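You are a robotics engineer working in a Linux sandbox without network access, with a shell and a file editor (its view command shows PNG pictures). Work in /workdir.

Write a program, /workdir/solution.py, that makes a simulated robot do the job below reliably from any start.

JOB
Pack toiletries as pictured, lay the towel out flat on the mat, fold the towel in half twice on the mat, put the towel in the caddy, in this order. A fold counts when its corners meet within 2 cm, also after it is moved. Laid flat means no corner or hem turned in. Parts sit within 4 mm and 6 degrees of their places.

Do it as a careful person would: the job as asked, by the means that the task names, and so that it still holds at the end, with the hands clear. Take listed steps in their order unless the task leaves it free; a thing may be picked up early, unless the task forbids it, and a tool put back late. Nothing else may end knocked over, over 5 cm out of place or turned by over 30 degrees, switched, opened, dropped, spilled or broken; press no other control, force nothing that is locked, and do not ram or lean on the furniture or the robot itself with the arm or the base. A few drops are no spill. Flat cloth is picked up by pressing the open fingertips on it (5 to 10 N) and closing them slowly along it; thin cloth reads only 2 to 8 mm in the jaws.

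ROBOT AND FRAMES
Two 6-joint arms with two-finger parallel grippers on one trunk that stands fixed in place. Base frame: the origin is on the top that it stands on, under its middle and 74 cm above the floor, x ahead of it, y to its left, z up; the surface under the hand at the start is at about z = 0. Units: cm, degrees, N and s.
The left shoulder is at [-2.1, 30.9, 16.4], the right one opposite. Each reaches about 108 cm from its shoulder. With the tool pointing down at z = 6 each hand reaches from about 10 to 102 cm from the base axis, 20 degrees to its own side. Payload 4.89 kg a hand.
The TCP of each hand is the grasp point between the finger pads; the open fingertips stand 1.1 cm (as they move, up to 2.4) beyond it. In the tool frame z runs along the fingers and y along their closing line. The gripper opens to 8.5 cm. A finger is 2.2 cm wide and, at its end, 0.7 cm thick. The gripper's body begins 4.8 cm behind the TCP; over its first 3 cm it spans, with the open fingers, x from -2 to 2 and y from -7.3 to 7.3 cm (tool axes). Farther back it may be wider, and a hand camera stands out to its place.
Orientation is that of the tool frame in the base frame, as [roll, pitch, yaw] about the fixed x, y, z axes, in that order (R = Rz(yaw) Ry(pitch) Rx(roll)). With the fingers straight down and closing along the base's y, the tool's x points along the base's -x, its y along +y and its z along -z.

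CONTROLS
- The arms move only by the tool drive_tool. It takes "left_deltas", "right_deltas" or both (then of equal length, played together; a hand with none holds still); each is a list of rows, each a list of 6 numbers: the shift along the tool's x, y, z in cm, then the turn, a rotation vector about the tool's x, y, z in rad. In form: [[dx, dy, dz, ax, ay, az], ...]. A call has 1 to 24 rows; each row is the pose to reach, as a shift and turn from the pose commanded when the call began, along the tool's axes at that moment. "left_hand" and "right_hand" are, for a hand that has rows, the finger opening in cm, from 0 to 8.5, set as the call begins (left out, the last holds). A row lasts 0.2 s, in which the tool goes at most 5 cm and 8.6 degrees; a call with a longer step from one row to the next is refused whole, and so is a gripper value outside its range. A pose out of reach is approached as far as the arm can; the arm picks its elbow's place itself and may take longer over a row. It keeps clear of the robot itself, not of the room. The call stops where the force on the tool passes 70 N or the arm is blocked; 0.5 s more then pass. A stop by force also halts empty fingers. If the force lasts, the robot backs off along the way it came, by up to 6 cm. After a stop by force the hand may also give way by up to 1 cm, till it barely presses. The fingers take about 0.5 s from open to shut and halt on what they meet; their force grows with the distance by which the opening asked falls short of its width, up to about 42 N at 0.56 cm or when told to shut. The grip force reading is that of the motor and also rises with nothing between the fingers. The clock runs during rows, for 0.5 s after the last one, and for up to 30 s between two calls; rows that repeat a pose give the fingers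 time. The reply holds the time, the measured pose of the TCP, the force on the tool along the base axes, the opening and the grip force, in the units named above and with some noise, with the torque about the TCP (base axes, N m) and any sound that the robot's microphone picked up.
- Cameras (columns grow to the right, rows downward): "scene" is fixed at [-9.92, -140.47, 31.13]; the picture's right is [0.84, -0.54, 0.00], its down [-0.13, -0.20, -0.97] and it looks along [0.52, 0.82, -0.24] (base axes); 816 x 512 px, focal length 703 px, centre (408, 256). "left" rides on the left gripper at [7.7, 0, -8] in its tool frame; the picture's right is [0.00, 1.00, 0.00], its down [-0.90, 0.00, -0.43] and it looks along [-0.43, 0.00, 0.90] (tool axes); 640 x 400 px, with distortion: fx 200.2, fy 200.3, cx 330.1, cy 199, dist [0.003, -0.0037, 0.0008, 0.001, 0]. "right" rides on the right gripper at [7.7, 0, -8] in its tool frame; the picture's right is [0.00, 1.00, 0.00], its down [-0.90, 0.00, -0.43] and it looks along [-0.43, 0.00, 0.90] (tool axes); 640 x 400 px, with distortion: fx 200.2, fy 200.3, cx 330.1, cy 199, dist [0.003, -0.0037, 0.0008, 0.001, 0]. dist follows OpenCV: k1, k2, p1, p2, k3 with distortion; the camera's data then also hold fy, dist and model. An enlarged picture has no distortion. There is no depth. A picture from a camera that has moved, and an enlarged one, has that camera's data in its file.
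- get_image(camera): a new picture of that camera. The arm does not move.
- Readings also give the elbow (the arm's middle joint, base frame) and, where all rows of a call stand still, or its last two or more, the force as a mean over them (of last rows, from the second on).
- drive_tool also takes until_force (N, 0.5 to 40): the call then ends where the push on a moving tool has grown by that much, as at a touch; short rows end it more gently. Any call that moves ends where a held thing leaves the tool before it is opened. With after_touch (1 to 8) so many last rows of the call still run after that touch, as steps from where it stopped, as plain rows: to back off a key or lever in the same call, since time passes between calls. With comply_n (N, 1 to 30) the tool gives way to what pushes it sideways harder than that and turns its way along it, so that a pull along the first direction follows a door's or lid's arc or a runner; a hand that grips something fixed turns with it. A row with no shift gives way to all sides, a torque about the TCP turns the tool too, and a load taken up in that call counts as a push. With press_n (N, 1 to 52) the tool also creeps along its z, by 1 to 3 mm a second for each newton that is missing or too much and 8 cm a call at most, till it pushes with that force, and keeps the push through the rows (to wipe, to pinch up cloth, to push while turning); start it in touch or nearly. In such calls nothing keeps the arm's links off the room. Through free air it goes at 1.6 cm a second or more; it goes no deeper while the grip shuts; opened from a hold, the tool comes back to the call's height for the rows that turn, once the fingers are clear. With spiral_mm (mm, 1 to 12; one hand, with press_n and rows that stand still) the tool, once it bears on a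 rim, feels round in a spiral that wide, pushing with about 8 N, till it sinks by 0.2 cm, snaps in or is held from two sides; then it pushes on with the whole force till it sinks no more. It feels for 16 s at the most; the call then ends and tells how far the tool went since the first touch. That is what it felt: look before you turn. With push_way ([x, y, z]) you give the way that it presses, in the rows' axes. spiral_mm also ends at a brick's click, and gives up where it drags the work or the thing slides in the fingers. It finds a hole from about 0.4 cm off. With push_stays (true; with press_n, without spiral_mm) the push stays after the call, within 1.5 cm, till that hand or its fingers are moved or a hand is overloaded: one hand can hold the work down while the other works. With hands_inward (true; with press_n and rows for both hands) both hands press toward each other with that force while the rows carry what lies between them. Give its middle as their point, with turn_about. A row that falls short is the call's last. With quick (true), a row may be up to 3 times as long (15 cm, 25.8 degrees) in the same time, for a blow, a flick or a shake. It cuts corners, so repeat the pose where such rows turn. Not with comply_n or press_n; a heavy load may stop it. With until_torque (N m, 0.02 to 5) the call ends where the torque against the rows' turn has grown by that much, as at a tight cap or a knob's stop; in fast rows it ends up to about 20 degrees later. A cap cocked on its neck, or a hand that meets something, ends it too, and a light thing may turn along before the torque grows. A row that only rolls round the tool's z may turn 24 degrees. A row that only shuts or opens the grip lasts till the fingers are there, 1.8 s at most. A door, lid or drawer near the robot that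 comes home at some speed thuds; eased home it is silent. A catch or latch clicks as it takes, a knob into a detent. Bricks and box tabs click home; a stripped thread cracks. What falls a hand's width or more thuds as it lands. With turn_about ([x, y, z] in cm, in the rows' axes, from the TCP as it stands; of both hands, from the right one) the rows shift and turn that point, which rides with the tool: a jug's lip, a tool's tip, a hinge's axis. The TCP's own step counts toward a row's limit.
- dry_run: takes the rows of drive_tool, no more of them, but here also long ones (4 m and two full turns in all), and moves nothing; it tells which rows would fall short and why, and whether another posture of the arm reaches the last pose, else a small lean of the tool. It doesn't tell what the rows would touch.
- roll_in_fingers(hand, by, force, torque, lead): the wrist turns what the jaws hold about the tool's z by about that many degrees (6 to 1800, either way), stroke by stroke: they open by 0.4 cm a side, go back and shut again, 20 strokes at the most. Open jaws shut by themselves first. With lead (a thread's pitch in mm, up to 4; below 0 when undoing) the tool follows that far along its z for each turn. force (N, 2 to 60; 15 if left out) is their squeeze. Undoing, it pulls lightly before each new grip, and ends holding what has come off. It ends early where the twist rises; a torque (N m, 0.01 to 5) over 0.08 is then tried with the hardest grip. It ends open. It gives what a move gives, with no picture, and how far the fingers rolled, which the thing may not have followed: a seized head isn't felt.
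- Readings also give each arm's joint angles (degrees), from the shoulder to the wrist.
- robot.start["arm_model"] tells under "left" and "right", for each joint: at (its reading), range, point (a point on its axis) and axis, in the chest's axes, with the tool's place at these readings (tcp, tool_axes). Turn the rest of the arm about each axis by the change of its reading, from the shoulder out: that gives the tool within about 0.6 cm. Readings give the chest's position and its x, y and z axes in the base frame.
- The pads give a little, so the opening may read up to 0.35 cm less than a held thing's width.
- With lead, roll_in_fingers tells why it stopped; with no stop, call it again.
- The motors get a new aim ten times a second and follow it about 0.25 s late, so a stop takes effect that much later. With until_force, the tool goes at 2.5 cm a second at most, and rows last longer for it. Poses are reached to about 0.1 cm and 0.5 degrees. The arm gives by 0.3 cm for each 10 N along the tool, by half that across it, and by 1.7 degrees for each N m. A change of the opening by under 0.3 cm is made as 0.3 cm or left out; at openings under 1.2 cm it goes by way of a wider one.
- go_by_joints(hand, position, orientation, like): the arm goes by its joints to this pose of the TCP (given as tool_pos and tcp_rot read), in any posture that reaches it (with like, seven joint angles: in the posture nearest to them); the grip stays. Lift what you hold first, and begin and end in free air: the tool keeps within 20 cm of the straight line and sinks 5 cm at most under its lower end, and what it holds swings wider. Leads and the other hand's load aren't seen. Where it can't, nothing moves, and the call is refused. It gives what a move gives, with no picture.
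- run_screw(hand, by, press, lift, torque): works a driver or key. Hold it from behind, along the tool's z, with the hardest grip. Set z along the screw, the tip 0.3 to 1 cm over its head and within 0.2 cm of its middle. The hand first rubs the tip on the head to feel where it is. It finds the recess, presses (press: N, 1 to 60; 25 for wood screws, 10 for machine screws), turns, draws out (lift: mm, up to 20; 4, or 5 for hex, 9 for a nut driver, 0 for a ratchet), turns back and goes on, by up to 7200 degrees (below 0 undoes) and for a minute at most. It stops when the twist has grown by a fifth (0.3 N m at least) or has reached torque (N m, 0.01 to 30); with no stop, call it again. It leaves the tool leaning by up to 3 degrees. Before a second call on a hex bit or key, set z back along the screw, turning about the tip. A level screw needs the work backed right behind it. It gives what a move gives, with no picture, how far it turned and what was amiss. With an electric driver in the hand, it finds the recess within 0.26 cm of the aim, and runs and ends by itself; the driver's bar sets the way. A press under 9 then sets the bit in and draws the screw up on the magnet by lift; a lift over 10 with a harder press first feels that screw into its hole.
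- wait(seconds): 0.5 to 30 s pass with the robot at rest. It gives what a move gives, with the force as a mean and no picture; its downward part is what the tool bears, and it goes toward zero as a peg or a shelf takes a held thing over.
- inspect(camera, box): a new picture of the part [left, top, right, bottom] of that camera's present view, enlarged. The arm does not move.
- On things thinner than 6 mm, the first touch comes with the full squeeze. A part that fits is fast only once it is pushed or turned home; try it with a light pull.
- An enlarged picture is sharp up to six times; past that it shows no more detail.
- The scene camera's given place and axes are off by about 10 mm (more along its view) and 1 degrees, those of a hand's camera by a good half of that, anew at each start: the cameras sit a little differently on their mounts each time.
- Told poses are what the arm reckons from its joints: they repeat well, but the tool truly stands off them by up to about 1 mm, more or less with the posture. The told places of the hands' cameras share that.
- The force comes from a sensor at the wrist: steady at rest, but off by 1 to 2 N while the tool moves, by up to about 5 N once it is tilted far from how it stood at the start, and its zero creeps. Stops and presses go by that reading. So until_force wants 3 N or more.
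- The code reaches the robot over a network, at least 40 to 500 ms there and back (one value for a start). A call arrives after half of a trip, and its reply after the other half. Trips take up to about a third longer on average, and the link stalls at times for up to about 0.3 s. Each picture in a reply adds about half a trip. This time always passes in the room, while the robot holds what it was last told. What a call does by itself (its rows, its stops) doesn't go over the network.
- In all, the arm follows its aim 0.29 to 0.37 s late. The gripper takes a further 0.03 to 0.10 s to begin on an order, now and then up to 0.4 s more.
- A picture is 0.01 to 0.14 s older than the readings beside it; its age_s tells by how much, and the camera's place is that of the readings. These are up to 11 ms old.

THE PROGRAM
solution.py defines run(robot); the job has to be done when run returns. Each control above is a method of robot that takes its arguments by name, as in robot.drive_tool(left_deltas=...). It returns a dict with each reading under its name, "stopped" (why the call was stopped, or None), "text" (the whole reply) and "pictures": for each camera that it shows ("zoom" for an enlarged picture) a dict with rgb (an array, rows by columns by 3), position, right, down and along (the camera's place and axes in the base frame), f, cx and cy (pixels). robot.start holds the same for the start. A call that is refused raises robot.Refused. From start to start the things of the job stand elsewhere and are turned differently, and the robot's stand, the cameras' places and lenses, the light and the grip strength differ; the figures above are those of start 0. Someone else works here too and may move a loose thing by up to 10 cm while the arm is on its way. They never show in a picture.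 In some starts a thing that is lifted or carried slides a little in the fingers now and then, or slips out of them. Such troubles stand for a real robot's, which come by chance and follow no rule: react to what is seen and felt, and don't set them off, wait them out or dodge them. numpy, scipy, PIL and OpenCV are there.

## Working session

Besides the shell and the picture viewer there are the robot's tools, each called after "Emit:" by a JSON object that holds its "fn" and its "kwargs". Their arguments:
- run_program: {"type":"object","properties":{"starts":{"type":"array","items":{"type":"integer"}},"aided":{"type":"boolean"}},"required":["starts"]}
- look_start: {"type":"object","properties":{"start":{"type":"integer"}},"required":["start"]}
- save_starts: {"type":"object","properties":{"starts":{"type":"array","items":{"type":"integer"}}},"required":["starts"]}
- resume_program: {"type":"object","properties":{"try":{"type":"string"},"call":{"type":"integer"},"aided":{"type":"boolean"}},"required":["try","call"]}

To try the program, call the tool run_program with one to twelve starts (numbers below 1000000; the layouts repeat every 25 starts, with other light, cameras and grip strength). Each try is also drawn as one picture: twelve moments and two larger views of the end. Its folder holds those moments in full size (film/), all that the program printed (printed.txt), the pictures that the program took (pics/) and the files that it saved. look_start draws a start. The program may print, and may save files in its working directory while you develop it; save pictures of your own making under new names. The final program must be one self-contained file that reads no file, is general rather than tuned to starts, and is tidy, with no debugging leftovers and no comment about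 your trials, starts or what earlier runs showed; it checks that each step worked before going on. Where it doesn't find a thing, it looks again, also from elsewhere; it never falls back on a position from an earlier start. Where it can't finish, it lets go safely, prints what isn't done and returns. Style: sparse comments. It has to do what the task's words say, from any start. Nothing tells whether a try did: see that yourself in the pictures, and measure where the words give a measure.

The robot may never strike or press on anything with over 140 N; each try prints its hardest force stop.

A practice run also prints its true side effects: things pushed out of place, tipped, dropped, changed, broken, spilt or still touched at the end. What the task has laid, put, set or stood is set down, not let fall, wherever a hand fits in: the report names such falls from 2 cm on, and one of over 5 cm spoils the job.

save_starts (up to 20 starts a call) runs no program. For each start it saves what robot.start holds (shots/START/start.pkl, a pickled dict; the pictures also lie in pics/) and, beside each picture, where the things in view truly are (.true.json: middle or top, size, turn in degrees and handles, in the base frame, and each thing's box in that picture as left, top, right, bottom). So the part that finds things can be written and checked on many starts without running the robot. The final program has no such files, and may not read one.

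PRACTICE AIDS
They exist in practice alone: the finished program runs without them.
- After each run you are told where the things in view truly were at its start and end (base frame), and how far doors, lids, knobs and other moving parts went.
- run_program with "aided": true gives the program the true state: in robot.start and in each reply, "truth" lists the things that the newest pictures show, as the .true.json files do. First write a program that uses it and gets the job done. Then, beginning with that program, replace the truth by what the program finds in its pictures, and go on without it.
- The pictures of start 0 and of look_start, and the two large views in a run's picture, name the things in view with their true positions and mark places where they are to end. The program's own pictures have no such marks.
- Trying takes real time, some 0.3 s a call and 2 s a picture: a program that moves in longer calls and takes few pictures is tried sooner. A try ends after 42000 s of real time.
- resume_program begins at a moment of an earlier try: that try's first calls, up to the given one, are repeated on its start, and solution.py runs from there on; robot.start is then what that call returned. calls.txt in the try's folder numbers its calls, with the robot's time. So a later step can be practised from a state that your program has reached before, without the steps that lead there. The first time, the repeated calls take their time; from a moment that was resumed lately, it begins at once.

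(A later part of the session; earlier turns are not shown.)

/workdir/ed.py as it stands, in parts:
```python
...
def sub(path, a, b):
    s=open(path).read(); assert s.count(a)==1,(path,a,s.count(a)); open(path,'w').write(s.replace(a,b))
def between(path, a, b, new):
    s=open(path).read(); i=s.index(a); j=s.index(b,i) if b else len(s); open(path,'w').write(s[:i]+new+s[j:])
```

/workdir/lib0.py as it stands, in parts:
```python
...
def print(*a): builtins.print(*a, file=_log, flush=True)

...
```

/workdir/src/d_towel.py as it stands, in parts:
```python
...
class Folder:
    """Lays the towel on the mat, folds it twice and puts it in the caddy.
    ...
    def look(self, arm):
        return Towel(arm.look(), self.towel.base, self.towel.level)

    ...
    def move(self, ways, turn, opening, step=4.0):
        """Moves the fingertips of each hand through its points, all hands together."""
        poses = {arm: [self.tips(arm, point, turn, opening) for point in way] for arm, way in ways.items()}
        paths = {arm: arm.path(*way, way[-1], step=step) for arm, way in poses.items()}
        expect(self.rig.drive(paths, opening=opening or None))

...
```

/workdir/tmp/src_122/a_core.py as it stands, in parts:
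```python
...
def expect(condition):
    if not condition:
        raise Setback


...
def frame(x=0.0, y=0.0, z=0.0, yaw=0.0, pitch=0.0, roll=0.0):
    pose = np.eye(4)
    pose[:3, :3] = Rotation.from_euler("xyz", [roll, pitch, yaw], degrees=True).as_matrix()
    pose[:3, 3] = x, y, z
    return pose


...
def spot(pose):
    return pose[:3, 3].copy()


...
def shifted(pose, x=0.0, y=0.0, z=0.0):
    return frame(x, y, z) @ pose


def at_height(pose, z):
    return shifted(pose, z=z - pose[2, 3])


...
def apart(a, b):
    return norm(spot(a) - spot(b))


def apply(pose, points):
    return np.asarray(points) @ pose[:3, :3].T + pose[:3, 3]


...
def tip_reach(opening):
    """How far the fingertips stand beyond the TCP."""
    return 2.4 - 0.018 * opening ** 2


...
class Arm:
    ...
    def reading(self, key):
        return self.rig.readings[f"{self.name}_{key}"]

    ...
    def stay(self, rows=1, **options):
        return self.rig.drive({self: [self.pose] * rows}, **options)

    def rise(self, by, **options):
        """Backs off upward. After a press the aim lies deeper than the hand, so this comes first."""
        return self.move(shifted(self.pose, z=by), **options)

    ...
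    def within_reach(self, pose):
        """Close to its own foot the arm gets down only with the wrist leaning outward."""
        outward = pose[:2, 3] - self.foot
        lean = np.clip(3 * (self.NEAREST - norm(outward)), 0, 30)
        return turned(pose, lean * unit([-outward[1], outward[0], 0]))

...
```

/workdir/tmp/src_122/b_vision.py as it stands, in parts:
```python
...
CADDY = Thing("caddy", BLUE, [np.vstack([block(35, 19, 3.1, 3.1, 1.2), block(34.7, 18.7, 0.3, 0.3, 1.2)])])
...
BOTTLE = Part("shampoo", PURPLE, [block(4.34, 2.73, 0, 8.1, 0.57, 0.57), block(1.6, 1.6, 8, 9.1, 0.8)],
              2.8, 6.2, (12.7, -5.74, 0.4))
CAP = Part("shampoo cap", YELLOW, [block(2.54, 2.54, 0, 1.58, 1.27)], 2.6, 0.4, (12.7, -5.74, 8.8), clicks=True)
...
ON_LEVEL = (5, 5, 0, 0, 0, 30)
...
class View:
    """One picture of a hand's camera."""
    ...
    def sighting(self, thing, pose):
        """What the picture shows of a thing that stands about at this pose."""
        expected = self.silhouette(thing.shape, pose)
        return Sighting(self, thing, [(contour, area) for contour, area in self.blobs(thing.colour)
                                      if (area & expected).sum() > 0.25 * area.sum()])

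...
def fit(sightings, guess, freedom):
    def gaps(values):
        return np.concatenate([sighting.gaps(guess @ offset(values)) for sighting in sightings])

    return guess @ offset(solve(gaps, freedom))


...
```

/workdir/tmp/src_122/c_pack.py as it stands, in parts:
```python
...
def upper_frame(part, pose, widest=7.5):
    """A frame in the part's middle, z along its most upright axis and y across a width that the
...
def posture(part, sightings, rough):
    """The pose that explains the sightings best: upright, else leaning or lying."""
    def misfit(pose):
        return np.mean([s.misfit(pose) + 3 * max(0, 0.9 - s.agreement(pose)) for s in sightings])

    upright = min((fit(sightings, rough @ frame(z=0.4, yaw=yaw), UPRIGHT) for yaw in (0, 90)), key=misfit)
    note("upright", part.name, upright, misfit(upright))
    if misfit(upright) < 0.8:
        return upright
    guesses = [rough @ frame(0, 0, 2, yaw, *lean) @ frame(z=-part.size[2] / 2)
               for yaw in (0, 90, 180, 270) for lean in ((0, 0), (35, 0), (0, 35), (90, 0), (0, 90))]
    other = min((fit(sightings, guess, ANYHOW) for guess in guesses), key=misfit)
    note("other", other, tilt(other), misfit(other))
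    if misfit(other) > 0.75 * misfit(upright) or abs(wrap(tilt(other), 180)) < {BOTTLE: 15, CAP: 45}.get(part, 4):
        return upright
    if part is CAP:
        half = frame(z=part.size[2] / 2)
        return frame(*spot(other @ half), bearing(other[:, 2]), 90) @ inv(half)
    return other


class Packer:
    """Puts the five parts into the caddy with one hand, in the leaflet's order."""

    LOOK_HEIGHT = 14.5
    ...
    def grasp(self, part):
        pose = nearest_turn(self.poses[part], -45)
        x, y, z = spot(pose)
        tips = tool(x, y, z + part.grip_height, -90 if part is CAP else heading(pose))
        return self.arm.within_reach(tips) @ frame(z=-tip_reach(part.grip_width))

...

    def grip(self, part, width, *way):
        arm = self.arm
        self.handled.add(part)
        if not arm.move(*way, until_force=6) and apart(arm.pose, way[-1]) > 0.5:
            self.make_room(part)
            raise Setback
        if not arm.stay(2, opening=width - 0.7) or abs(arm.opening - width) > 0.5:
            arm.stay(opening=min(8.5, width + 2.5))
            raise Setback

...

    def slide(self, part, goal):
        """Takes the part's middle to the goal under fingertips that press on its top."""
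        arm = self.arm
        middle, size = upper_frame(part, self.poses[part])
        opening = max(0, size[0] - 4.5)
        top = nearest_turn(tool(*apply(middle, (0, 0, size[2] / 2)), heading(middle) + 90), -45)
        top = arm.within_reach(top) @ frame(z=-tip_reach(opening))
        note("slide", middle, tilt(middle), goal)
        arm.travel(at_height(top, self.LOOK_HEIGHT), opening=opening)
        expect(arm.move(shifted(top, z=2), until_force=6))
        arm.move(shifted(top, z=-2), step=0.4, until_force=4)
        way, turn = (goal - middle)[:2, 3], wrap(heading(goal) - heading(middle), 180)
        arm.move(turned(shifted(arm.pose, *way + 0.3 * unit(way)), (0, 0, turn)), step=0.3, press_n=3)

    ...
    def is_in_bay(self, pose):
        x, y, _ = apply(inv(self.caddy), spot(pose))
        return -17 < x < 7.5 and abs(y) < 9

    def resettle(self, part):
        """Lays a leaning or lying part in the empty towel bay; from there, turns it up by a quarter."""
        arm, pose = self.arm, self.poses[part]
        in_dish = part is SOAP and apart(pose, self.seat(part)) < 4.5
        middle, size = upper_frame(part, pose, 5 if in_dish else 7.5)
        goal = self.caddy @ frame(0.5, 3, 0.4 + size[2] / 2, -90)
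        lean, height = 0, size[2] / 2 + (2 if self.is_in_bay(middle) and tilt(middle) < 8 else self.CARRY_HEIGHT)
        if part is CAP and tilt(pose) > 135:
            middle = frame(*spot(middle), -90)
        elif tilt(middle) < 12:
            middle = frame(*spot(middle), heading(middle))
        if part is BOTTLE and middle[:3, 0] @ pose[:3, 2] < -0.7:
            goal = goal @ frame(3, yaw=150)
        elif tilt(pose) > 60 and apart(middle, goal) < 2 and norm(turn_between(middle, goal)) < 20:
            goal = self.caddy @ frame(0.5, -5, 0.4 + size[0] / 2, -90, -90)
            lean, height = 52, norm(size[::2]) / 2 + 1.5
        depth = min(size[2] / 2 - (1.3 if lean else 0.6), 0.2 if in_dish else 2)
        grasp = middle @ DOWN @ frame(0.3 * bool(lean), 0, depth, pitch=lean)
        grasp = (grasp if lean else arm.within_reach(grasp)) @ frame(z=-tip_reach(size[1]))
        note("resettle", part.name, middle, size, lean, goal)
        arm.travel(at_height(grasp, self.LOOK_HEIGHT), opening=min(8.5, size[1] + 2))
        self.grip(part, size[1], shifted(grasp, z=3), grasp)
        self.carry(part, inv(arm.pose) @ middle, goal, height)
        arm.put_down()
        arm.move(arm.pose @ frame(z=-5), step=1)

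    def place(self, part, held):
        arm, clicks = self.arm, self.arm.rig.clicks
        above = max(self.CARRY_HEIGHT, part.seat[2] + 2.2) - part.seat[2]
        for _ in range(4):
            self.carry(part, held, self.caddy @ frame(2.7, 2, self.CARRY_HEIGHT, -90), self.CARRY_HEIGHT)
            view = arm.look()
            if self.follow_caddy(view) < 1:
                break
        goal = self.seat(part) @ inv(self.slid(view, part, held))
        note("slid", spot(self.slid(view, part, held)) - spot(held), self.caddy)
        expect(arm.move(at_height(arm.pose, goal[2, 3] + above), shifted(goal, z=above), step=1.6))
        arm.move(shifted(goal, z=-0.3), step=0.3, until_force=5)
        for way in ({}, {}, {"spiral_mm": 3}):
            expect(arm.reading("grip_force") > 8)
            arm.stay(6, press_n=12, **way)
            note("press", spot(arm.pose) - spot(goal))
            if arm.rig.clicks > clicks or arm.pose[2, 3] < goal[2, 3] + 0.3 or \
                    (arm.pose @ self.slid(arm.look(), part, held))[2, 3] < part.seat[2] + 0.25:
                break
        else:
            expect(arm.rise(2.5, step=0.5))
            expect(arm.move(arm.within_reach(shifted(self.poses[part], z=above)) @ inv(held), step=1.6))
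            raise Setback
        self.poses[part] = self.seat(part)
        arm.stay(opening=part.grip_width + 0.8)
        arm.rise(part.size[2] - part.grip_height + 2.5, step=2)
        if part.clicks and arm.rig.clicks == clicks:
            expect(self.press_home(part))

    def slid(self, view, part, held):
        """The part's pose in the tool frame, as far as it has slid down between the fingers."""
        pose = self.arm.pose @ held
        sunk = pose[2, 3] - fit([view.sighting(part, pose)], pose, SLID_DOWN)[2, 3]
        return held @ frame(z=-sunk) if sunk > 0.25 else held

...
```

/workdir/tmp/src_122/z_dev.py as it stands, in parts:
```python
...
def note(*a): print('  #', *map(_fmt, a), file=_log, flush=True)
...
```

```bash
cd /workdir && for r in 100_start59 106_start312 121_start323; do echo == $r; f=runs/$r/log.txt; n=$(grep -n "# press \[.* 0\.[5-9][0-9]*\]" $f | tail -n +1 | head -1 | cut -d: -f1); sed -n "$((n-8)),$((n+22))p" $f | cut -c1-210 | sed 's/, /,/g'; done
```

```text
== 100_start59
  # slid [0. 0. 0.] [ 33.24 -92.76   0.    -3.31]
100 place r t=204.4 p=[45.65,-99.31,13.54] r=[179.8,-0.3,86.5] F=[0.1,0.4,-0.3] o=2.57 g=30.7   
      = shampoo cap [45.7,-99.3,10.9] 75.0 1
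101 place r t=206.5 p=[45.63,-99.24,12.32] r=[-179.8,-0.1,86.9] F=[0.3,0.2,-0.1] o=2.57 g=30.0 {'until_force': 5} STOP row 7 (right hand): touch 
      = shampoo cap [45.7,-99.3,9.7] 76.0 0
102 place r t=208.5 p=[45.63,-99.29,12.18] r=[-180.0,0.0,86.9] F=[1.0,2.3,11.8] o=2.57 g=30.1 {'press_n': 12}  ['heard: snap']
      = travel shampoo [45.7,-99.3,5.0] -94.0 0
      = shampoo cap [45.7,-99.3,9.5] 76.0 0
  # press [ 0.04 -0.07  0.72]
103 place r t=210.2 p=[45.64,-99.29,12.08] r=[-180.0,0.1,86.9] F=[-0.1,0.4,-0.5] o=3.43 g=0.1 {'right_hand': 3.4}  
      = travel shampoo [45.7,-99.3,5.1] -94.0 0
104 rise r t=211.6 p=[45.61,-99.27,15.3] r=[-180.0,0.1,86.9] F=[0.0,0.2,-0.9] o=3.43 g=0.0   
105 <genexpr> r t=213.4 p=[45.58,-104.93,14.44] r=[-179.7,-0.1,89.8] F=[-0.1,0.7,-0.3] o=3.43 g=0.1   
w106_look_down_on_r
  # seated shampoo cap [-0.02 -0.02  0.  ] [ 0.    0.   -0.28] 0.94 0.66 [ 33.28 -92.8    0.    -3.43]
  # STAGE packed
107 <genexpr> r t=219.0 p=[39.83,-37.81,32.17] r=[179.8,0.2,-179.9] F=[-0.1,0.3,-1.0] o=8.51 g=0.0 {'right_hand': 8.5}  
w108_find_mat_r
  # mat [ 38.37 -32.92   0.     0.04]
109 <genexpr> r t=223.0 p=[39.98,-77.96,28.07] r=[-180.0,-0.1,-179.9] F=[0.3,0.4,-0.6] o=8.51 g=0.0   
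110 <genexpr> l t=228.6 p=[42.01,-12.87,15.92] r=[179.9,0.0,90.0] F=[0.8,0.1,0.6] o=8.51 g=0.0   
w111_find_mat_l
112 <genexpr> l t=233.3 p=[41.03,-28.97,26.04] r=[179.7,-0.1,-180.0] F=[0.8,0.0,-0.3] o=8.51 g=0.1   
w113_find_mat_l
114 <genexpr> l t=237.1 p=[41.99,-30.96,22.03] r=[180.0,-0.1,-110.1] F=[0.5,0.3,0.3] o=8.51 g=0.0   
w115_find_mat_l
  # left calibrated 0.19 [ 38.39 -32.9    0.     0.01] [ 0.09 -0.01  0.09] [-0.09  0.02  0.05]
116 <genexpr> l t=243.1 p=[35.86,45.09,31.76] r=[-179.8,0.3,-179.7] F=[0.5,-0.5,-0.7] o=8.51 g=0.1   
117 <genexpr> r t=247.2 p=[41.47,-28.95,27.94] r=[-180.0,-0.1,-179.9] F=[0.0,-0.1,-0.8] o=8.51 g=0.0 {'right_hand': 8.5}  
w118_overview_r
  # sides [27.4  27.61] [44.1  43.76] [ 3.56 11.86  0.    0.99]
== 106_start312
128 place r t=241.7 p=[49.47,-46.95,13.56] r=[-179.8,-0.1,92.8] F=[-0.5,0.2,-0.1] o=2.56 g=21.8   
      = shampoo cap [49.5,-46.9,11.2] 107.0 0
129 place r t=243.9 p=[49.35,-46.93,12.0] r=[-179.8,-0.1,92.8] F=[0.0,-0.5,1.4] o=2.56 g=21.2 {'until_force': 5} STOP row 8 (right hand): touch 
      = shampoo cap [49.4,-46.9,9.7] 107.0 0
130 place r t=245.9 p=[49.38,-46.93,11.97] r=[-180.0,0.0,92.8] F=[-0.4,-0.7,12.5] o=2.56 g=22.1 {'press_n': 12}  
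      = soap dish [48.9,-37.4,1.2] -87.0 0
      = travel shampoo [49.4,-46.9,5.0] -88.0 0
      = shampoo cap [49.4,-46.9,9.6] 107.0 0
  # press [0.05 0.01 0.55]
w131_place_r
132 place r t=247.7 p=[49.37,-46.93,11.99] r=[-180.0,0.0,92.8] F=[-0.1,-0.4,0.6] o=3.48 g=0.1 {'right_hand': 3.4}  
      = soap dish [48.9,-37.4,1.3] -87.0 0
      = travel shampoo [49.4,-46.9,5.1] -88.0 0
      = shampoo cap [49.4,-46.9,9.7] 107.0 0
133 rise r t=249.1 p=[49.35,-46.91,15.13] r=[-180.0,0.0,92.8] F=[-0.1,-0.2,-0.4] o=3.48 g=0.0   
134 press_home r t=250.2 p=[49.35,-46.91,15.12] r=[-180.0,0.0,92.8] F=[0.0,-0.1,-0.5] o=0.0 g=23.2 {'right_hand': 0.0}  
135 <genexpr> r t=251.8 p=[49.3,-46.9,14.64] r=[180.0,0.0,92.3] F=[0.3,0.0,0.4] o=0.0 g=23.7   
136 press_home r t=254.0 p=[49.36,-46.91,12.92] r=[180.0,0.0,92.3] F=[0.0,-0.6,1.8] o=0.0 g=19.2 {'until_force': 5} STOP row 8 (right hand): touch 
  # top [ 0.04 -0.01  0.14]
137 press_home r t=255.6 p=[49.4,-46.94,12.87] r=[179.7,0.1,92.3] F=[-1.4,0.1,20.2] o=0.0 g=19.9 {'press_n': 20}  
      = soap dish [48.9,-37.4,1.2] -87.0 0
      = travel shampoo [49.4,-46.9,5.0] -88.0 0
      = shampoo cap [49.5,-46.9,9.6] 107.0 0
  # push [ 0.08 -0.04  0.09]
138 press_home r t=257.1 p=[49.47,-46.95,12.77] r=[179.6,0.1,92.3] F=[-4.6,1.0,35.1] o=0.0 g=19.1 {'press_n': 35}  ['heard: snap']
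      = travel shampoo [49.5,-46.9,5.0] -88.0 1
      = shampoo cap [49.5,-46.9,9.5] 107.0 1
  # push [ 0.15 -0.05 -0.01]
139 rise r t=258.7 p=[49.33,-46.86,15.37] r=[180.0,0.0,92.3] F=[0.1,-0.1,-0.2] o=0.0 g=23.1   
      = soap dish [48.9,-37.4,1.3] -87.0 0
      = travel shampoo [49.4,-46.9,5.1] -88.0 0
== 121_start323
165 place r t=297.4 p=[44.65,-49.45,13.67] r=[-180.0,0.0,88.0] F=[0.1,0.3,0.1] o=2.6 g=37.4   
      = shampoo cap [44.6,-49.5,11.9] 88.0 0
166 place r t=299.3 p=[44.65,-49.45,12.41] r=[180.0,0.0,88.5] F=[0.7,0.0,0.9] o=2.6 g=36.8 {'until_force': 5} STOP row 7 (right hand): touch 
      = shampoo cap [44.6,-49.5,10.6] 89.0 0
167 place r t=301.2 p=[44.69,-49.41,12.39] r=[179.8,0.0,88.5] F=[-0.5,-0.9,12.8] o=2.6 g=36.2 {'press_n': 12}  
      = soap dish [44.9,-39.9,1.2] -92.0 0
      = travel shampoo [44.8,-49.4,5.0] -92.0 0
      = shampoo cap [44.7,-49.5,10.6] 89.0 0
  # press [ 0.03 -0.03  0.89]
      = soap dish [44.9,-39.8,1.2] -92.0 0
w168_place_r
169 place r t=303.4 p=[44.72,-49.41,12.39] r=[179.7,0.0,88.5] F=[-0.6,-0.5,12.9] o=2.6 g=37.5 {'press_n': 12}  
      = travel shampoo [44.8,-49.4,5.0] -91.0 0
      = soap dish lid [44.9,-39.8,2.6] -92.0 0
  # press [ 0.06 -0.03  0.89]
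w170_place_r
171 place r t=306.7 p=[44.78,-49.36,11.46] r=[-179.9,0.3,88.5] F=[0.3,0.4,1.7] o=2.6 g=36.6 {'press_n': 12,'spiral_mm': 3} STOP row 6 (right hand): it sank and bears again,or is held from two sides; the
      = soap dish [44.9,-39.9,1.3] -92.0 0
      = travel shampoo [44.8,-49.4,5.1] -91.0 0
      = soap dish lid [44.9,-39.9,2.6] -92.0 0
      = shampoo cap [44.7,-49.4,9.7] 89.0 0
  # press [ 0.12  0.02 -0.04]
172 place r t=307.8 p=[44.77,-49.36,11.46] r=[-179.9,0.3,88.5] F=[0.3,0.1,0.3] o=3.41 g=0.0 {'right_hand': 3.4}  
      = shampoo cap [44.8,-49.4,9.7] 88.0 0
173 rise r t=309.0 p=[44.73,-49.34,15.07] r=[-179.9,0.3,88.5] F=[0.1,0.2,-0.1] o=3.41 g=0.1   
174 press_home r t=310.3 p=[44.73,-49.34,15.06] r=[-179.9,0.3,88.5] F=[0.1,0.3,-0.2] o=0.0 g=34.0 {'right_hand': 0.0}  
175 press_home r t=311.8 p=[44.64,-49.38,14.65] r=[-179.9,0.3,88.5] F=[0.0,0.1,0.3] o=0.0 g=33.8   
176 press_home r t=314.0 p=[44.71,-49.45,12.9] r=[179.7,0.0,88.5] F=[0.2,0.3,1.0] o=0.0 g=33.2 {'until_force': 5} STOP row 8 (right hand): touch 
  # top [ 0.05 -0.03  0.12]
177 press_home r t=315.4 p=[44.76,-49.46,12.77] r=[179.5,0.0,88.5] F=[-0.8,2.6,18.3] o=0.0 g=32.4 {'press_n': 20}  ['heard: snap']
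      = soap dish [44.9,-39.9,1.2] -92.0 0
```

```bash
cd /workdir && cat > tmp/pr.py <<'EOF'
import glob,re,collections
def nums(s): return [float(v) for v in re.findall(r'-?\d+\.?\d*(?:e-?\d+)?',s)]
n=collections.Counter()
for f in sorted(glob.glob('runs/*/log.txt')):
    L=open(f).read().split('\n'); part=None; seq=[]
    for i,l in enumerate(L):
        if '# upright' in l: part=l.split('upright ')[1].split(' [')[0]
        if '# press [' in l: seq.append(nums(l)[2])
        if ('# seated' in l or 'SETBACK' in l) and seq:
            n[part]+=1
            if len(seq)>1: print(f,i,part,seq)
            seq=[]
print(n)
EOF
python3 tmp/pr.py
```

```text
runs/018_start4/log.txt 105 None [0.14, -1.07]
runs/018_start4/log.txt 165 None [0.18, -0.65]
runs/021_start14/log.txt 156 dish lid [0.33, 0.1]
runs/021_start6/log.txt 146 dish lid [0.54, 0.16]
runs/021_start7/log.txt 66 soap dish [0.52, 0.5, -0.05]
runs/060_start120/log.txt 152 dish lid [0.35, 0.04]
runs/077_start34/log.txt 209 shampoo cap [0.87, 0.87, 0.88]
runs/077_start34/log.txt 257 shampoo cap [0.85, 0.85, 0.9]
runs/106_start307/log.txt 148 dish lid [0.31, 0.0]
runs/106_start312/log.txt 145 soap [0.43, 0.16]
runs/121_start323/log.txt 337 shampoo cap [0.89, 0.89, -0.04]
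runs/124_start520/log.txt 142 dish lid [0.36, 0.03]
runs/124_start520/log.txt 219 shampoo cap [0.83, 0.83, 0.84]
Counter({'shampoo': 96, 'shampoo cap': 96, 'soap': 84, 'dish lid': 83, 'soap dish': 82, None: 64})
```

```bash
cd /workdir && cat > tmp/e.py <<'EOF'
from ed import *
between(P, '''        arm.move(shifted(goal, z=-0.3), step=0.3, until_force=5)
        for way in''', '''        self.poses[part] = self.seat(part)''', '''        if part is CAP:
            goal = shifted(goal, *self.neck_offset())
            note("CAPFIT", CAPFIT(self, held))
        around = [shifted(goal, *apply(frame(yaw=yaw), (0.2, 0, 0))) for yaw in (90, 270, 30, 210, 150, 330)]
        if not any(self.sink(part, held, aim) for aim in (goal, *around)):
            expect(arm.rise(1.5, step=0.5))
            expect(arm.move(arm.within_reach(shifted(self.poses[part], z=above)) @ inv(held), step=1.6))
            raise Setback
''')
sub(P, '''    def slid(self, view, part, held):''', '''    def neck_offset(self):
        """How far the bottle, which has some play, stands off the middle of its seat."""
        seat = self.seat(BOTTLE)
        pose = fit([self.arm.look(spot(seat)).sighting(BOTTLE, seat)], seat, ON_LEVEL)
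        note("NECK", pose, spot(pose) - spot(seat))
        return np.clip(spot(pose) - spot(seat), -0.4, 0.4)

    def sink(self, part, held, goal):
        """Lowers the held part and presses on it; if it doesn't go in, lifts it off again."""
        arm, clicks = self.arm, self.arm.rig.clicks
        arm.move(at_height(goal, arm.pose[2, 3]), shifted(goal, z=-0.3), step=0.3, until_force=5)
        for _ in range(2):
            expect(arm.reading("grip_force") > 8)
            arm.stay(6, press_n=12)
            note("press", spot(arm.pose) - spot(goal))
            if arm.rig.clicks > clicks or arm.pose[2, 3] < goal[2, 3] + 0.3 or \\
                    (arm.pose @ self.slid(arm.look(), part, held))[2, 3] < part.seat[2] + 0.25:
                return True
        expect(arm.rise(1.2, step=0.5))
        return False

    def slid(self, view, part, held):''')
between(P, '    def grip(self, part, width, *way):', '    def slide(self, part, goal):', '''    def grip(self, part, width, hover, grasp):
        arm, across = self.arm, grasp[:2, 1]
        self.handled.add(part)
        tips = grasp @ frame(z=tip_reach(width))
        for side in (-1, 1):
            if self.is_wall_between(tips, tips @ frame(0, side * (width / 2 + 1.2))):
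                self.make_room(part, -side * across)
        if not arm.move(hover, grasp, until_force=6) and apart(arm.pose, grasp) > 0.5:
            arm.stay(4, press_n=6)
            moment = arm.reading("moment")
            self.make_room(part, across * np.sign(across @ (moment[1], -moment[0])))
        if not arm.stay(2, opening=width - 0.7) or abs(arm.opening - width) > 0.5:
            arm.stay(opening=min(8.5, width + 2.5))
            raise Setback

    def make_room(self, part, away):
        """One finger finds no room: slides the part away from that side by its top, for another attempt."""
        note("blocked", away)
        self.arm.rise(4, step=1)
        middle, size = upper_frame(part, self.poses[part])
        if size[2] < 5:
            self.slide(part, shifted(middle, *2.5 * away))
        raise Setback

''')
sub(P, '''    def resettle(self, part):''', '''    def is_wall_between(self, tips, finger):
        x, _, z = apply(inv(self.caddy), spot(tips))
        return x < 7.5 and z < CADDY.size[2] and self.is_in_bay(tips) != self.is_in_bay(finger)

    def resettle(self, part):''')
EOF
PYTHONPATH=. python3 tmp/e.py
cat >> src/z_dev.py <<'EOF'
def CAPFIT(packer, held):
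    v = View(packer.arm, SPY.last['pictures']['zoom']); pose = packer.arm.pose @ held
    f = fit([v.sighting(CAP, pose)], pose, ON_LEVEL)
    return np.r_[spot(pose), spot(f) - spot(pose)]
EOF
cat > tmp/bc.py <<'EOF'
_pack = Packer.pack
Packer.pack = lambda self, part: _pack(self, part) if part in (BOTTLE, CAP) else None
Folder.run = lambda self: None
Packer.check = lambda self: None
EOF
./build.sh tmp/bc.py; echo
```

```text
(no output)
```

Emit:
{"fn": "run_program", "kwargs": {"starts": [520,34,323,519,307,313,521,59], "aided": true}}

```text
start 520: the program ran to its end; ended at 111 s after 62 calls; force stops 0; side effects: none; picture: runs/125_start520/film.png
truly, at the start (base frame, cm): caddy middle [26.9, -92.2, 1.6], turned -95.0 degrees; soap dish middle [31.5, -68.5, 1.3], turned -90.0 degrees; pink soap middle [40.0, -68.5, 1.6], turned -85.0 degrees; travel shampoo middle [46.0, -76.6, 5.1], turned 0.0 degrees; soap dish lid middle [48.3, -68.5, 1.5], turned -90.0 degrees; shampoo cap middle [35.0, -76.6, 1.3], turned 90.0 degrees; towel middle [32.4, -21.6, 0.4], its own corners [[18.9, 1.6, 0.6], [17.9, -42.5, 0.4], [45.4, -44.2, 0.4], [46.3, -0.2, 0.3]], 100% lying open; mat top [38.5, -33.0, 0.2], turned -90.0 degrees; caddy top [22.2, -91.8, 0.4], turned -95.0 degrees; mosquito trap middle [47.0, 4.5, 6.8], turned -90.0 degrees; emergency lantern middle [47.3, 16.4, 7.5], turned -90.0 degrees; white toiletry tray middle [40.0, -71.0, 0.6], turned -90.0 degrees; green lead middle [32.0, 13.8, 0.2]; wifi router middle [48.1, 27.8, 7.3], turned -90.0 degrees; yellow lead middle [22.5, 10.3, 0.2]
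truly, at the end (base frame, cm): caddy middle [26.9, -92.3, 1.6], turned -95.0 degrees; soap dish middle [31.5, -68.5, 1.3], turned -90.0 degrees; travel shampoo middle [38.9, -99.2, 5.1], turned -95.0 degrees; soap dish lid middle [48.3, -68.5, 1.5], turned -90.0 degrees; shampoo cap middle [38.9, -99.2, 9.5], turned 85.0 degrees; towel middle [32.4, -21.6, 0.4], its own corners [[18.9, 1.6, 0.6], [17.9, -42.5, 0.4], [45.4, -44.2, 0.4], [46.3, -0.2, 0.3]], 100% lying open; mat top [38.5, -33.0, 0.2], turned -90.0 degrees; caddy top [22.2, -91.8, 0.4], turned -95.0 degrees; battery pack middle [47.1, 61.2, 6.9], turned -90.0 degrees; caddy leaflet middle [64.6, -82.0, 13.3], turned -90.0 degrees; charging chart middle [63.9, 39.0, 18.7], turned -90.0 degrees; white toiletry tray middle [40.0, -71.0, 0.6], turned -90.0 degrees

start 34: the program ran to its end; ended at 192 s after 123 calls; force stops 0; side effects: none; picture: runs/125_start34/film.png
truly, at the start (base frame, cm): caddy middle [33.3, -92.8, 1.6], turned -93.0 degrees; soap dish middle [28.5, -68.5, 1.3], turned -91.0 degrees; pink soap middle [37.0, -68.7, 1.6], turned -86.0 degrees; travel shampoo middle [42.8, -77.0, 5.1], turned -1.0 degrees; soap dish lid middle [45.3, -68.9, 1.5], turned -91.0 degrees; shampoo cap middle [31.8, -76.7, 1.3], turned 89.0 degrees; towel middle [42.1, -21.4, 0.4], its own corners [[27.9, 1.2, 0.3], [28.6, -43.0, 0.4], [56.2, -43.2, 0.4], [54.9, 0.8, 0.8]], 100% lying open; mat top [38.5, -33.0, 0.2], turned -90.0 degrees; caddy top [28.6, -92.5, 0.4], turned -93.0 degrees; mosquito trap middle [46.7, 4.6, 6.8], turned -93.0 degrees; emergency lantern middle [47.3, 16.4, 7.5], turned -90.0 degrees; white toiletry tray middle [36.9, -71.2, 0.6], turned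 -91.0 degrees; green lead middle [32.0, 13.8, 0.2]; yellow lead middle [22.5, 10.3, 0.2]; wifi router middle [48.1, 27.8, 7.3], turned -90.0 degrees
truly, at the end (base frame, cm): caddy middle [33.3, -92.8, 1.6], turned -93.0 degrees; pink soap middle [37.0, -68.7, 1.6], turned -86.0 degrees; travel shampoo middle [45.7, -99.3, 5.1], turned -93.0 degrees; soap dish lid middle [45.3, -68.9, 1.5], turned -91.0 degrees; shampoo cap middle [45.7, -99.3, 9.5], turned 72.0 degrees; towel middle [42.1, -21.4, 0.4], its own corners [[27.9, 1.2, 0.3], [28.6, -43.0, 0.4], [56.2, -43.2, 0.4], [54.9, 0.8, 0.8]], 100% lying open; mat top [38.5, -33.0, 0.2], turned -90.0 degrees; caddy top [28.6, -92.5, 0.4], turned -93.0 degrees; caddy leaflet middle [64.3, -81.9, 13.3], turned -90.0 degrees; charging chart middle [63.9, 39.0, 18.7], turned -90.0 degrees; white toiletry tray middle [36.9, -71.2, 0.6], turned -91.0 degrees

start 323: the program ran to its end; ended at 106 s after 63 calls; force stops 0; side effects: none; picture: runs/125_start323/film.png
truly, at the start (base frame, cm): caddy middle [36.0, -43.1, 1.6], turned -91.0 degrees; soap dish middle [31.5, -18.5, 1.3], turned -90.0 degrees; pink soap middle [40.0, -18.5, 1.6], turned -85.0 degrees; travel shampoo middle [46.0, -26.6, 5.1], turned 0.0 degrees; soap dish lid middle [48.3, -18.5, 1.5], turned -90.0 degrees; shampoo cap middle [35.0, -26.6, 1.3], turned 90.0 degrees; towel middle [33.5, 29.6, 0.4], its own corners [[16.9, 50.6, 0.4], [22.3, 6.8, 0.4], [49.8, 9.3, 0.4], [43.9, 52.7, 0.1]], 100% lying open; mat top [38.5, 17.0, 0.2], turned -90.0 degrees; caddy top [31.3, -43.0, 0.4], turned -91.0 degrees; caddy leaflet middle [64.6, -32.0, 13.3], turned -90.0 degrees; white toiletry tray middle [40.0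, -21.0, 0.6], turned -90.0 degrees
truly, at the end (base frame, cm): caddy middle [36.0, -43.0, 1.6], turned -91.0 degrees; soap dish middle [31.5, -18.5, 1.3], turned -90.0 degrees; pink soap middle [40.0, -18.5, 1.6], turned -85.0 degrees; travel shampoo middle [48.6, -49.0, 5.1], turned -91.0 degrees; soap dish lid middle [48.3, -18.5, 1.5], turned -90.0 degrees; shampoo cap middle [48.6, -49.0, 9.5], turned 90.0 degrees; towel middle [33.5, 29.6, 0.4], its own corners [[16.9, 50.6, 0.4], [22.3, 6.8, 0.4], [49.8, 9.3, 0.4], [43.9, 52.7, 0.1]], 100% lying open; mat top [38.5, 17.0, 0.2], turned -90.0 degrees; caddy top [31.3, -43.0, 0.4], turned -91.0 degrees; caddy leaflet middle [64.6, -32.0, 13.3], turned -90.0 degrees; mosquito trap middle [47.0, 54.8, 6.9], turned -90.0 degrees; emergency lantern middle [47.3, 66.4, 7.5], turned -90.0 degrees; green lead middle [32.0, 63.8, 0.2]; yellow lead middle [22.5, 60.3, 0.2]; wifi router middle [48.1, 77.8, 7.3], turned -90.0 degrees; white toiletry tray middle [40.0, -21.0, 0.6], turned -90.0 degrees

start 519: the program ran to its end; ended at 114 s after 62 calls; force stops 0; side effects: none; picture: runs/125_start519/film.png
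truly, at the start (base frame, cm): caddy middle [36.5, -37.1, 1.6], turned -92.0 degrees; soap dish middle [22.2, -14.2, 1.3], turned -87.0 degrees; pink soap middle [30.7, -13.8, 1.6], turned -82.0 degrees; travel shampoo middle [37.1, -21.6, 5.1], turned 3.0 degrees; soap dish lid middle [39.0, -13.4, 1.5], turned -87.0 degrees; shampoo cap middle [26.1, -22.1, 1.3], turned 93.0 degrees; towel middle [37.0, 34.7, 0.5], its own corners [[17.9, 53.5, 0.3], [27.9, 11.3, 0.4], [54.9, 16.2, 0.4], [44.6, 54.8, 2.0]], 100% lying open; mat top [38.5, 22.0, 0.2], turned -90.0 degrees; caddy top [31.8, -36.9, 0.4], turned -92.0 degrees; caddy leaflet middle [64.6, -27.0, 13.3], turned -90.0 degrees; white toiletry tray middle [30.8, -16.3, 0.6], turned -87.0 degrees
truly, at the end (base frame, cm): caddy middle [36.5, -37.1, 1.6], turned -92.0 degrees; soap dish middle [22.2, -14.2, 1.3], turned -87.0 degrees; pink soap middle [30.7, -13.8, 1.6], turned -82.0 degrees; travel shampoo middle [48.9, -43.3, 5.1], turned -92.0 degrees; soap dish lid middle [39.0, -13.4, 1.5], turned -87.0 degrees; shampoo cap middle [48.9, -43.3, 9.5], turned 91.0 degrees; towel middle [37.0, 34.7, 0.5], its own corners [[17.9, 53.5, 0.3], [27.9, 11.3, 0.4], [54.9, 16.2, 0.4], [44.6, 54.8, 2.0]], 100% lying open; mat top [38.5, 22.0, 0.2], turned -90.0 degrees; caddy top [31.8, -36.9, 0.4], turned -92.0 degrees; caddy leaflet middle [64.6, -27.0, 13.3], turned -90.0 degrees; mosquito trap middle [47.0, 59.5, 6.8], turned -90.0 degrees; emergency lantern middle [47.3, 71.4, 7.5], turned -90.0 degrees; white toiletry tray middle [30.8, -16.3, 0.6], turned -87.0 degrees; green lead middle [32.0, 68.8, 0.2]; yellow lead middle [22.5, 65.3, 0.2]

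start 307: the program ran to its end; ended at 119 s after 69 calls; force stops 0; side effects: none; picture: runs/125_start307/film.png
truly, at the start (base frame, cm): caddy middle [36.3, -43.5, 1.6], turned -89.0 degrees; soap dish middle [28.3, -19.2, 1.3], turned -95.0 degrees; pink soap middle [36.8, -19.9, 1.6], turned -90.0 degrees; travel shampoo middle [42.1, -28.5, 5.1], turned -5.0 degrees; soap dish lid middle [45.1, -20.6, 1.5], turned -95.0 degrees; shampoo cap middle [31.1, -27.6, 1.3], turned 85.0 degrees; towel middle [36.8, 28.9, 0.4], its own corners [[23.5, 52.1, 1.0], [22.3, 8.1, 0.4], [49.8, 6.4, 0.4], [50.6, 49.8, 0.5]], 100% lying open; mat top [38.5, 17.0, 0.2], turned -90.0 degrees; caddy top [31.6, -43.6, 0.4], turned -89.0 degrees; caddy leaflet middle [64.6, -32.0, 13.3], turned -90.0 degrees
truly, at the end (base frame, cm): caddy middle [36.3, -43.5, 1.6], turned -89.0 degrees; soap dish middle [28.3, -19.2, 1.3], turned -95.0 degrees; pink soap middle [36.8, -19.9, 1.6], turned -90.0 degrees; travel shampoo middle [49.1, -49.0, 5.1], turned -89.0 degrees; soap dish lid middle [45.1, -20.6, 1.5], turned -95.0 degrees; shampoo cap middle [49.1, -49.0, 9.5], turned 81.0 degrees; towel middle [36.8, 28.9, 0.4], its own corners [[23.5, 52.1, 1.0], [22.3, 8.1, 0.4], [49.8, 6.4, 0.4], [50.6, 49.8, 0.5]], 100% lying open; mat top [38.5, 17.0, 0.2], turned -90.0 degrees; caddy top [31.6, -43.6, 0.4], turned -89.0 degrees; caddy leaflet middle [64.6, -32.0, 13.3], turned -90.0 degrees; mosquito trap middle [47.0, 54.5, 6.8], turned -90.0 degrees; emergency lantern middle [47.3, 66.4, 7.5], turned -90.0 degrees; green lead middle [32.0, 63.8, 0.2]; yellow lead middle [22.5, 60.3, 0.2]; wifi router middle [48.1, 77.8, 7.3], turned -90.0 degrees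; white toiletry tray middle [36.6, -22.4, 0.6], turned -95.0 degrees

start 313: the program ran to its end; ended at 452 s after 249 calls; force stops 0; side effects: none; picture: runs/125_start313/film.png
truly, at the start (base frame, cm): caddy middle [34.4, -92.1, 1.6], turned -85.0 degrees; soap dish middle [31.5, -68.5, 1.3], turned -90.0 degrees; pink soap middle [40.0, -68.5, 1.6], turned -85.0 degrees; travel shampoo middle [46.0, -76.6, 5.1], turned 0.0 degrees; soap dish lid middle [48.3, -68.5, 1.5], turned -90.0 degrees; shampoo cap middle [35.0, -76.6, 1.3], turned 90.0 degrees; towel middle [31.7, -20.2, 0.4], its own corners [[19.1, 2.9, 0.6], [17.1, -41.0, 0.4], [44.6, -42.6, 0.4], [45.1, 0.7, 0.1]], 100% lying open; mat top [38.5, -33.0, 0.2], turned -90.0 degrees; caddy top [29.7, -92.5, 0.4], turned -85.0 degrees; mosquito trap middle [47.0, 4.6, 6.9], turned -89.0 degrees; white toiletry tray middle [40.0, -71.0, 0.6], turned -90.0 degrees; emergency lantern middle [47.3, 16.4, 7.5], turned -90.0 degrees; green lead middle [32.0, 13.8, 0.2]; yellow lead middle [22.5, 10.3, 0.2]; wifi router middle [48.1, 27.8, 7.3], turned -90.0 degrees; caddy leaflet middle [64.6, -82.0, 13.3], turned -90.0 degrees
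truly, at the end (base frame, cm): caddy middle [34.5, -92.3, 1.6], turned -86.0 degrees; soap dish middle [31.5, -68.5, 1.3], turned -90.0 degrees; pink soap middle [40.0, -68.5, 1.6], turned -85.0 degrees; travel shampoo middle [47.7, -97.0, 5.1], turned -86.0 degrees; soap dish lid middle [48.3, -68.5, 1.5], turned -90.0 degrees; shampoo cap middle [47.7, -97.0, 9.5], turned 108.0 degrees; towel middle [31.7, -20.2, 0.4], its own corners [[19.1, 2.9, 0.6], [17.1, -41.0, 0.4], [44.6, -42.6, 0.4], [45.1, 0.7, 0.1]], 100% lying open; mat top [38.5, -33.0, 0.2], turned -90.0 degrees; caddy top [29.8, -92.6, 0.4], turned -86.0 degrees; caddy leaflet middle [64.6, -82.0, 13.3], turned -90.0 degrees; battery pack middle [47.1, 61.2, 6.9], turned -90.0 degrees; charging chart middle [63.9, 39.0, 18.7], turned -90.0 degrees; white toiletry tray middle [40.0, -71.0, 0.6], turned -90.0 degrees

start 521: the program ran to its end; ended at 310 s after 208 calls; force stops 1, the hardest at 83 N; side effects: none; picture: runs/125_start521/film.png
truly, at the start (base frame, cm): caddy middle [31.5, -92.5, 1.6], turned -88.0 degrees; soap dish middle [28.0, -69.1, 1.3], turned -87.0 degrees; pink soap middle [36.5, -68.7, 1.6], turned -82.0 degrees; travel shampoo middle [42.9, -76.5, 5.1], turned 3.0 degrees; soap dish lid middle [44.8, -68.3, 1.5], turned -87.0 degrees; shampoo cap middle [31.9, -77.0, 1.3], turned 93.0 degrees; towel middle [33.7, -21.5, 0.4], its own corners [[20.0, 1.6, 0.7], [19.4, -42.5, 0.4], [46.9, -44.0, 0.4], [47.5, -0.2, 0.7]], 100% lying open; mat top [38.5, -33.0, 0.2], turned -90.0 degrees; caddy top [26.8, -92.7, 0.4], turned -88.0 degrees; mosquito trap middle [47.0, 4.5, 6.8], turned -90.0 degrees; emergency lantern middle [47.3, 16.4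, 7.5], turned -90.0 degrees; green lead middle [32.0, 13.8, 0.2]; wifi router middle [48.1, 27.8, 7.3], turned -90.0 degrees; yellow lead middle [22.5, 10.3, 0.2]; white toiletry tray middle [36.7, -71.2, 0.6], turned -87.0 degrees
truly, at the end (base frame, cm): caddy middle [24.8, -88.1, 1.6], turned -87.0 degrees; pink soap middle [35.7, -66.5, 1.6], turned -85.0 degrees; travel shampoo middle [37.8, -93.2, 5.1], turned -87.0 degrees; soap dish lid middle [44.1, -66.6, 1.5], turned -90.0 degrees; shampoo cap middle [35.0, -94.1, 3.7], turned 76.0 degrees; towel middle [33.7, -21.5, 0.4], its own corners [[20.0, 1.6, 0.7], [19.4, -42.5, 0.4], [46.9, -44.0, 0.4], [47.5, -0.2, 0.7]], 100% lying open; mat top [38.5, -33.0, 0.2], turned -90.0 degrees; caddy top [20.1, -88.3, 0.4], turned -87.0 degrees; caddy leaflet middle [64.5, -82.0, 13.3], turned -91.0 degrees; white toiletry tray middle [35.7, -69.0, 0.6], turned -90.0 degrees; charging chart middle [63.9, 39.0, 18.7], turned -90.0 degrees
Not done: packing the toiletries; laying out, folding and stowing the towel (the shampoo cap would not go into its place).

start 59: the program ran to its end; ended at 201 s after 104 calls; force stops 0; side effects: none; picture: runs/125_start59/film.png
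truly, at the start (base frame, cm): caddy middle [33.4, -92.8, 1.6], turned -93.0 degrees; soap dish middle [28.5, -68.5, 1.3], turned -91.0 degrees; pink soap middle [37.0, -68.7, 1.6], turned -86.0 degrees; travel shampoo middle [42.8, -76.9, 5.1], turned -1.0 degrees; soap dish lid middle [45.3, -68.9, 1.5], turned -91.0 degrees; shampoo cap middle [31.8, -76.7, 1.3], turned 89.0 degrees; towel middle [42.1, -21.4, 0.4], its own corners [[27.9, 1.2, 0.3], [28.6, -43.0, 0.4], [56.2, -43.2, 0.4], [54.9, 0.8, 0.8]], 100% lying open; mat top [38.5, -33.0, 0.2], turned -90.0 degrees; caddy top [28.7, -92.5, 0.4], turned -93.0 degrees; mosquito trap middle [46.7, 4.7, 6.8], turned -93.0 degrees; emergency lantern middle [47.3, 16.4, 7.5], turned -90.0 degrees; green lead middle [32.0, 13.8, 0.2]; wifi router middle [48.1, 27.8, 7.3], turned -90.0 degrees; white toiletry tray middle [37.0, -71.2, 0.6], turned -91.0 degrees; yellow lead middle [22.5, 10.3, 0.2]; green small plug middle [34.2, 28.5, 0.5], turned 0.0 degrees
truly, at the end (base frame, cm): caddy middle [33.3, -93.0, 1.6], turned -94.0 degrees; soap dish middle [28.5, -68.5, 1.3], turned -91.0 degrees; travel shampoo middle [45.6, -99.5, 5.1], turned -94.0 degrees; shampoo cap middle [45.6, -99.5, 9.5], turned 83.0 degrees; towel middle [42.1, -21.4, 0.4], its own corners [[27.9, 1.2, 0.3], [28.6, -43.0, 0.4], [56.2, -43.2, 0.4], [54.9, 0.8, 0.8]], 100% lying open; mat top [38.5, -33.0, 0.2], turned -90.0 degrees; caddy top [28.6, -92.7, 0.4], turned -94.0 degrees; caddy leaflet middle [64.3, -81.9, 13.3], turned -90.0 degrees; battery pack middle [47.1, 61.2, 6.9], turned -90.0 degrees; charging chart middle [63.9, 39.0, 18.7], turned -90.0 degrees; white toiletry tray middle [37.0, -71.2, 0.6], turned -91.0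 degrees
```

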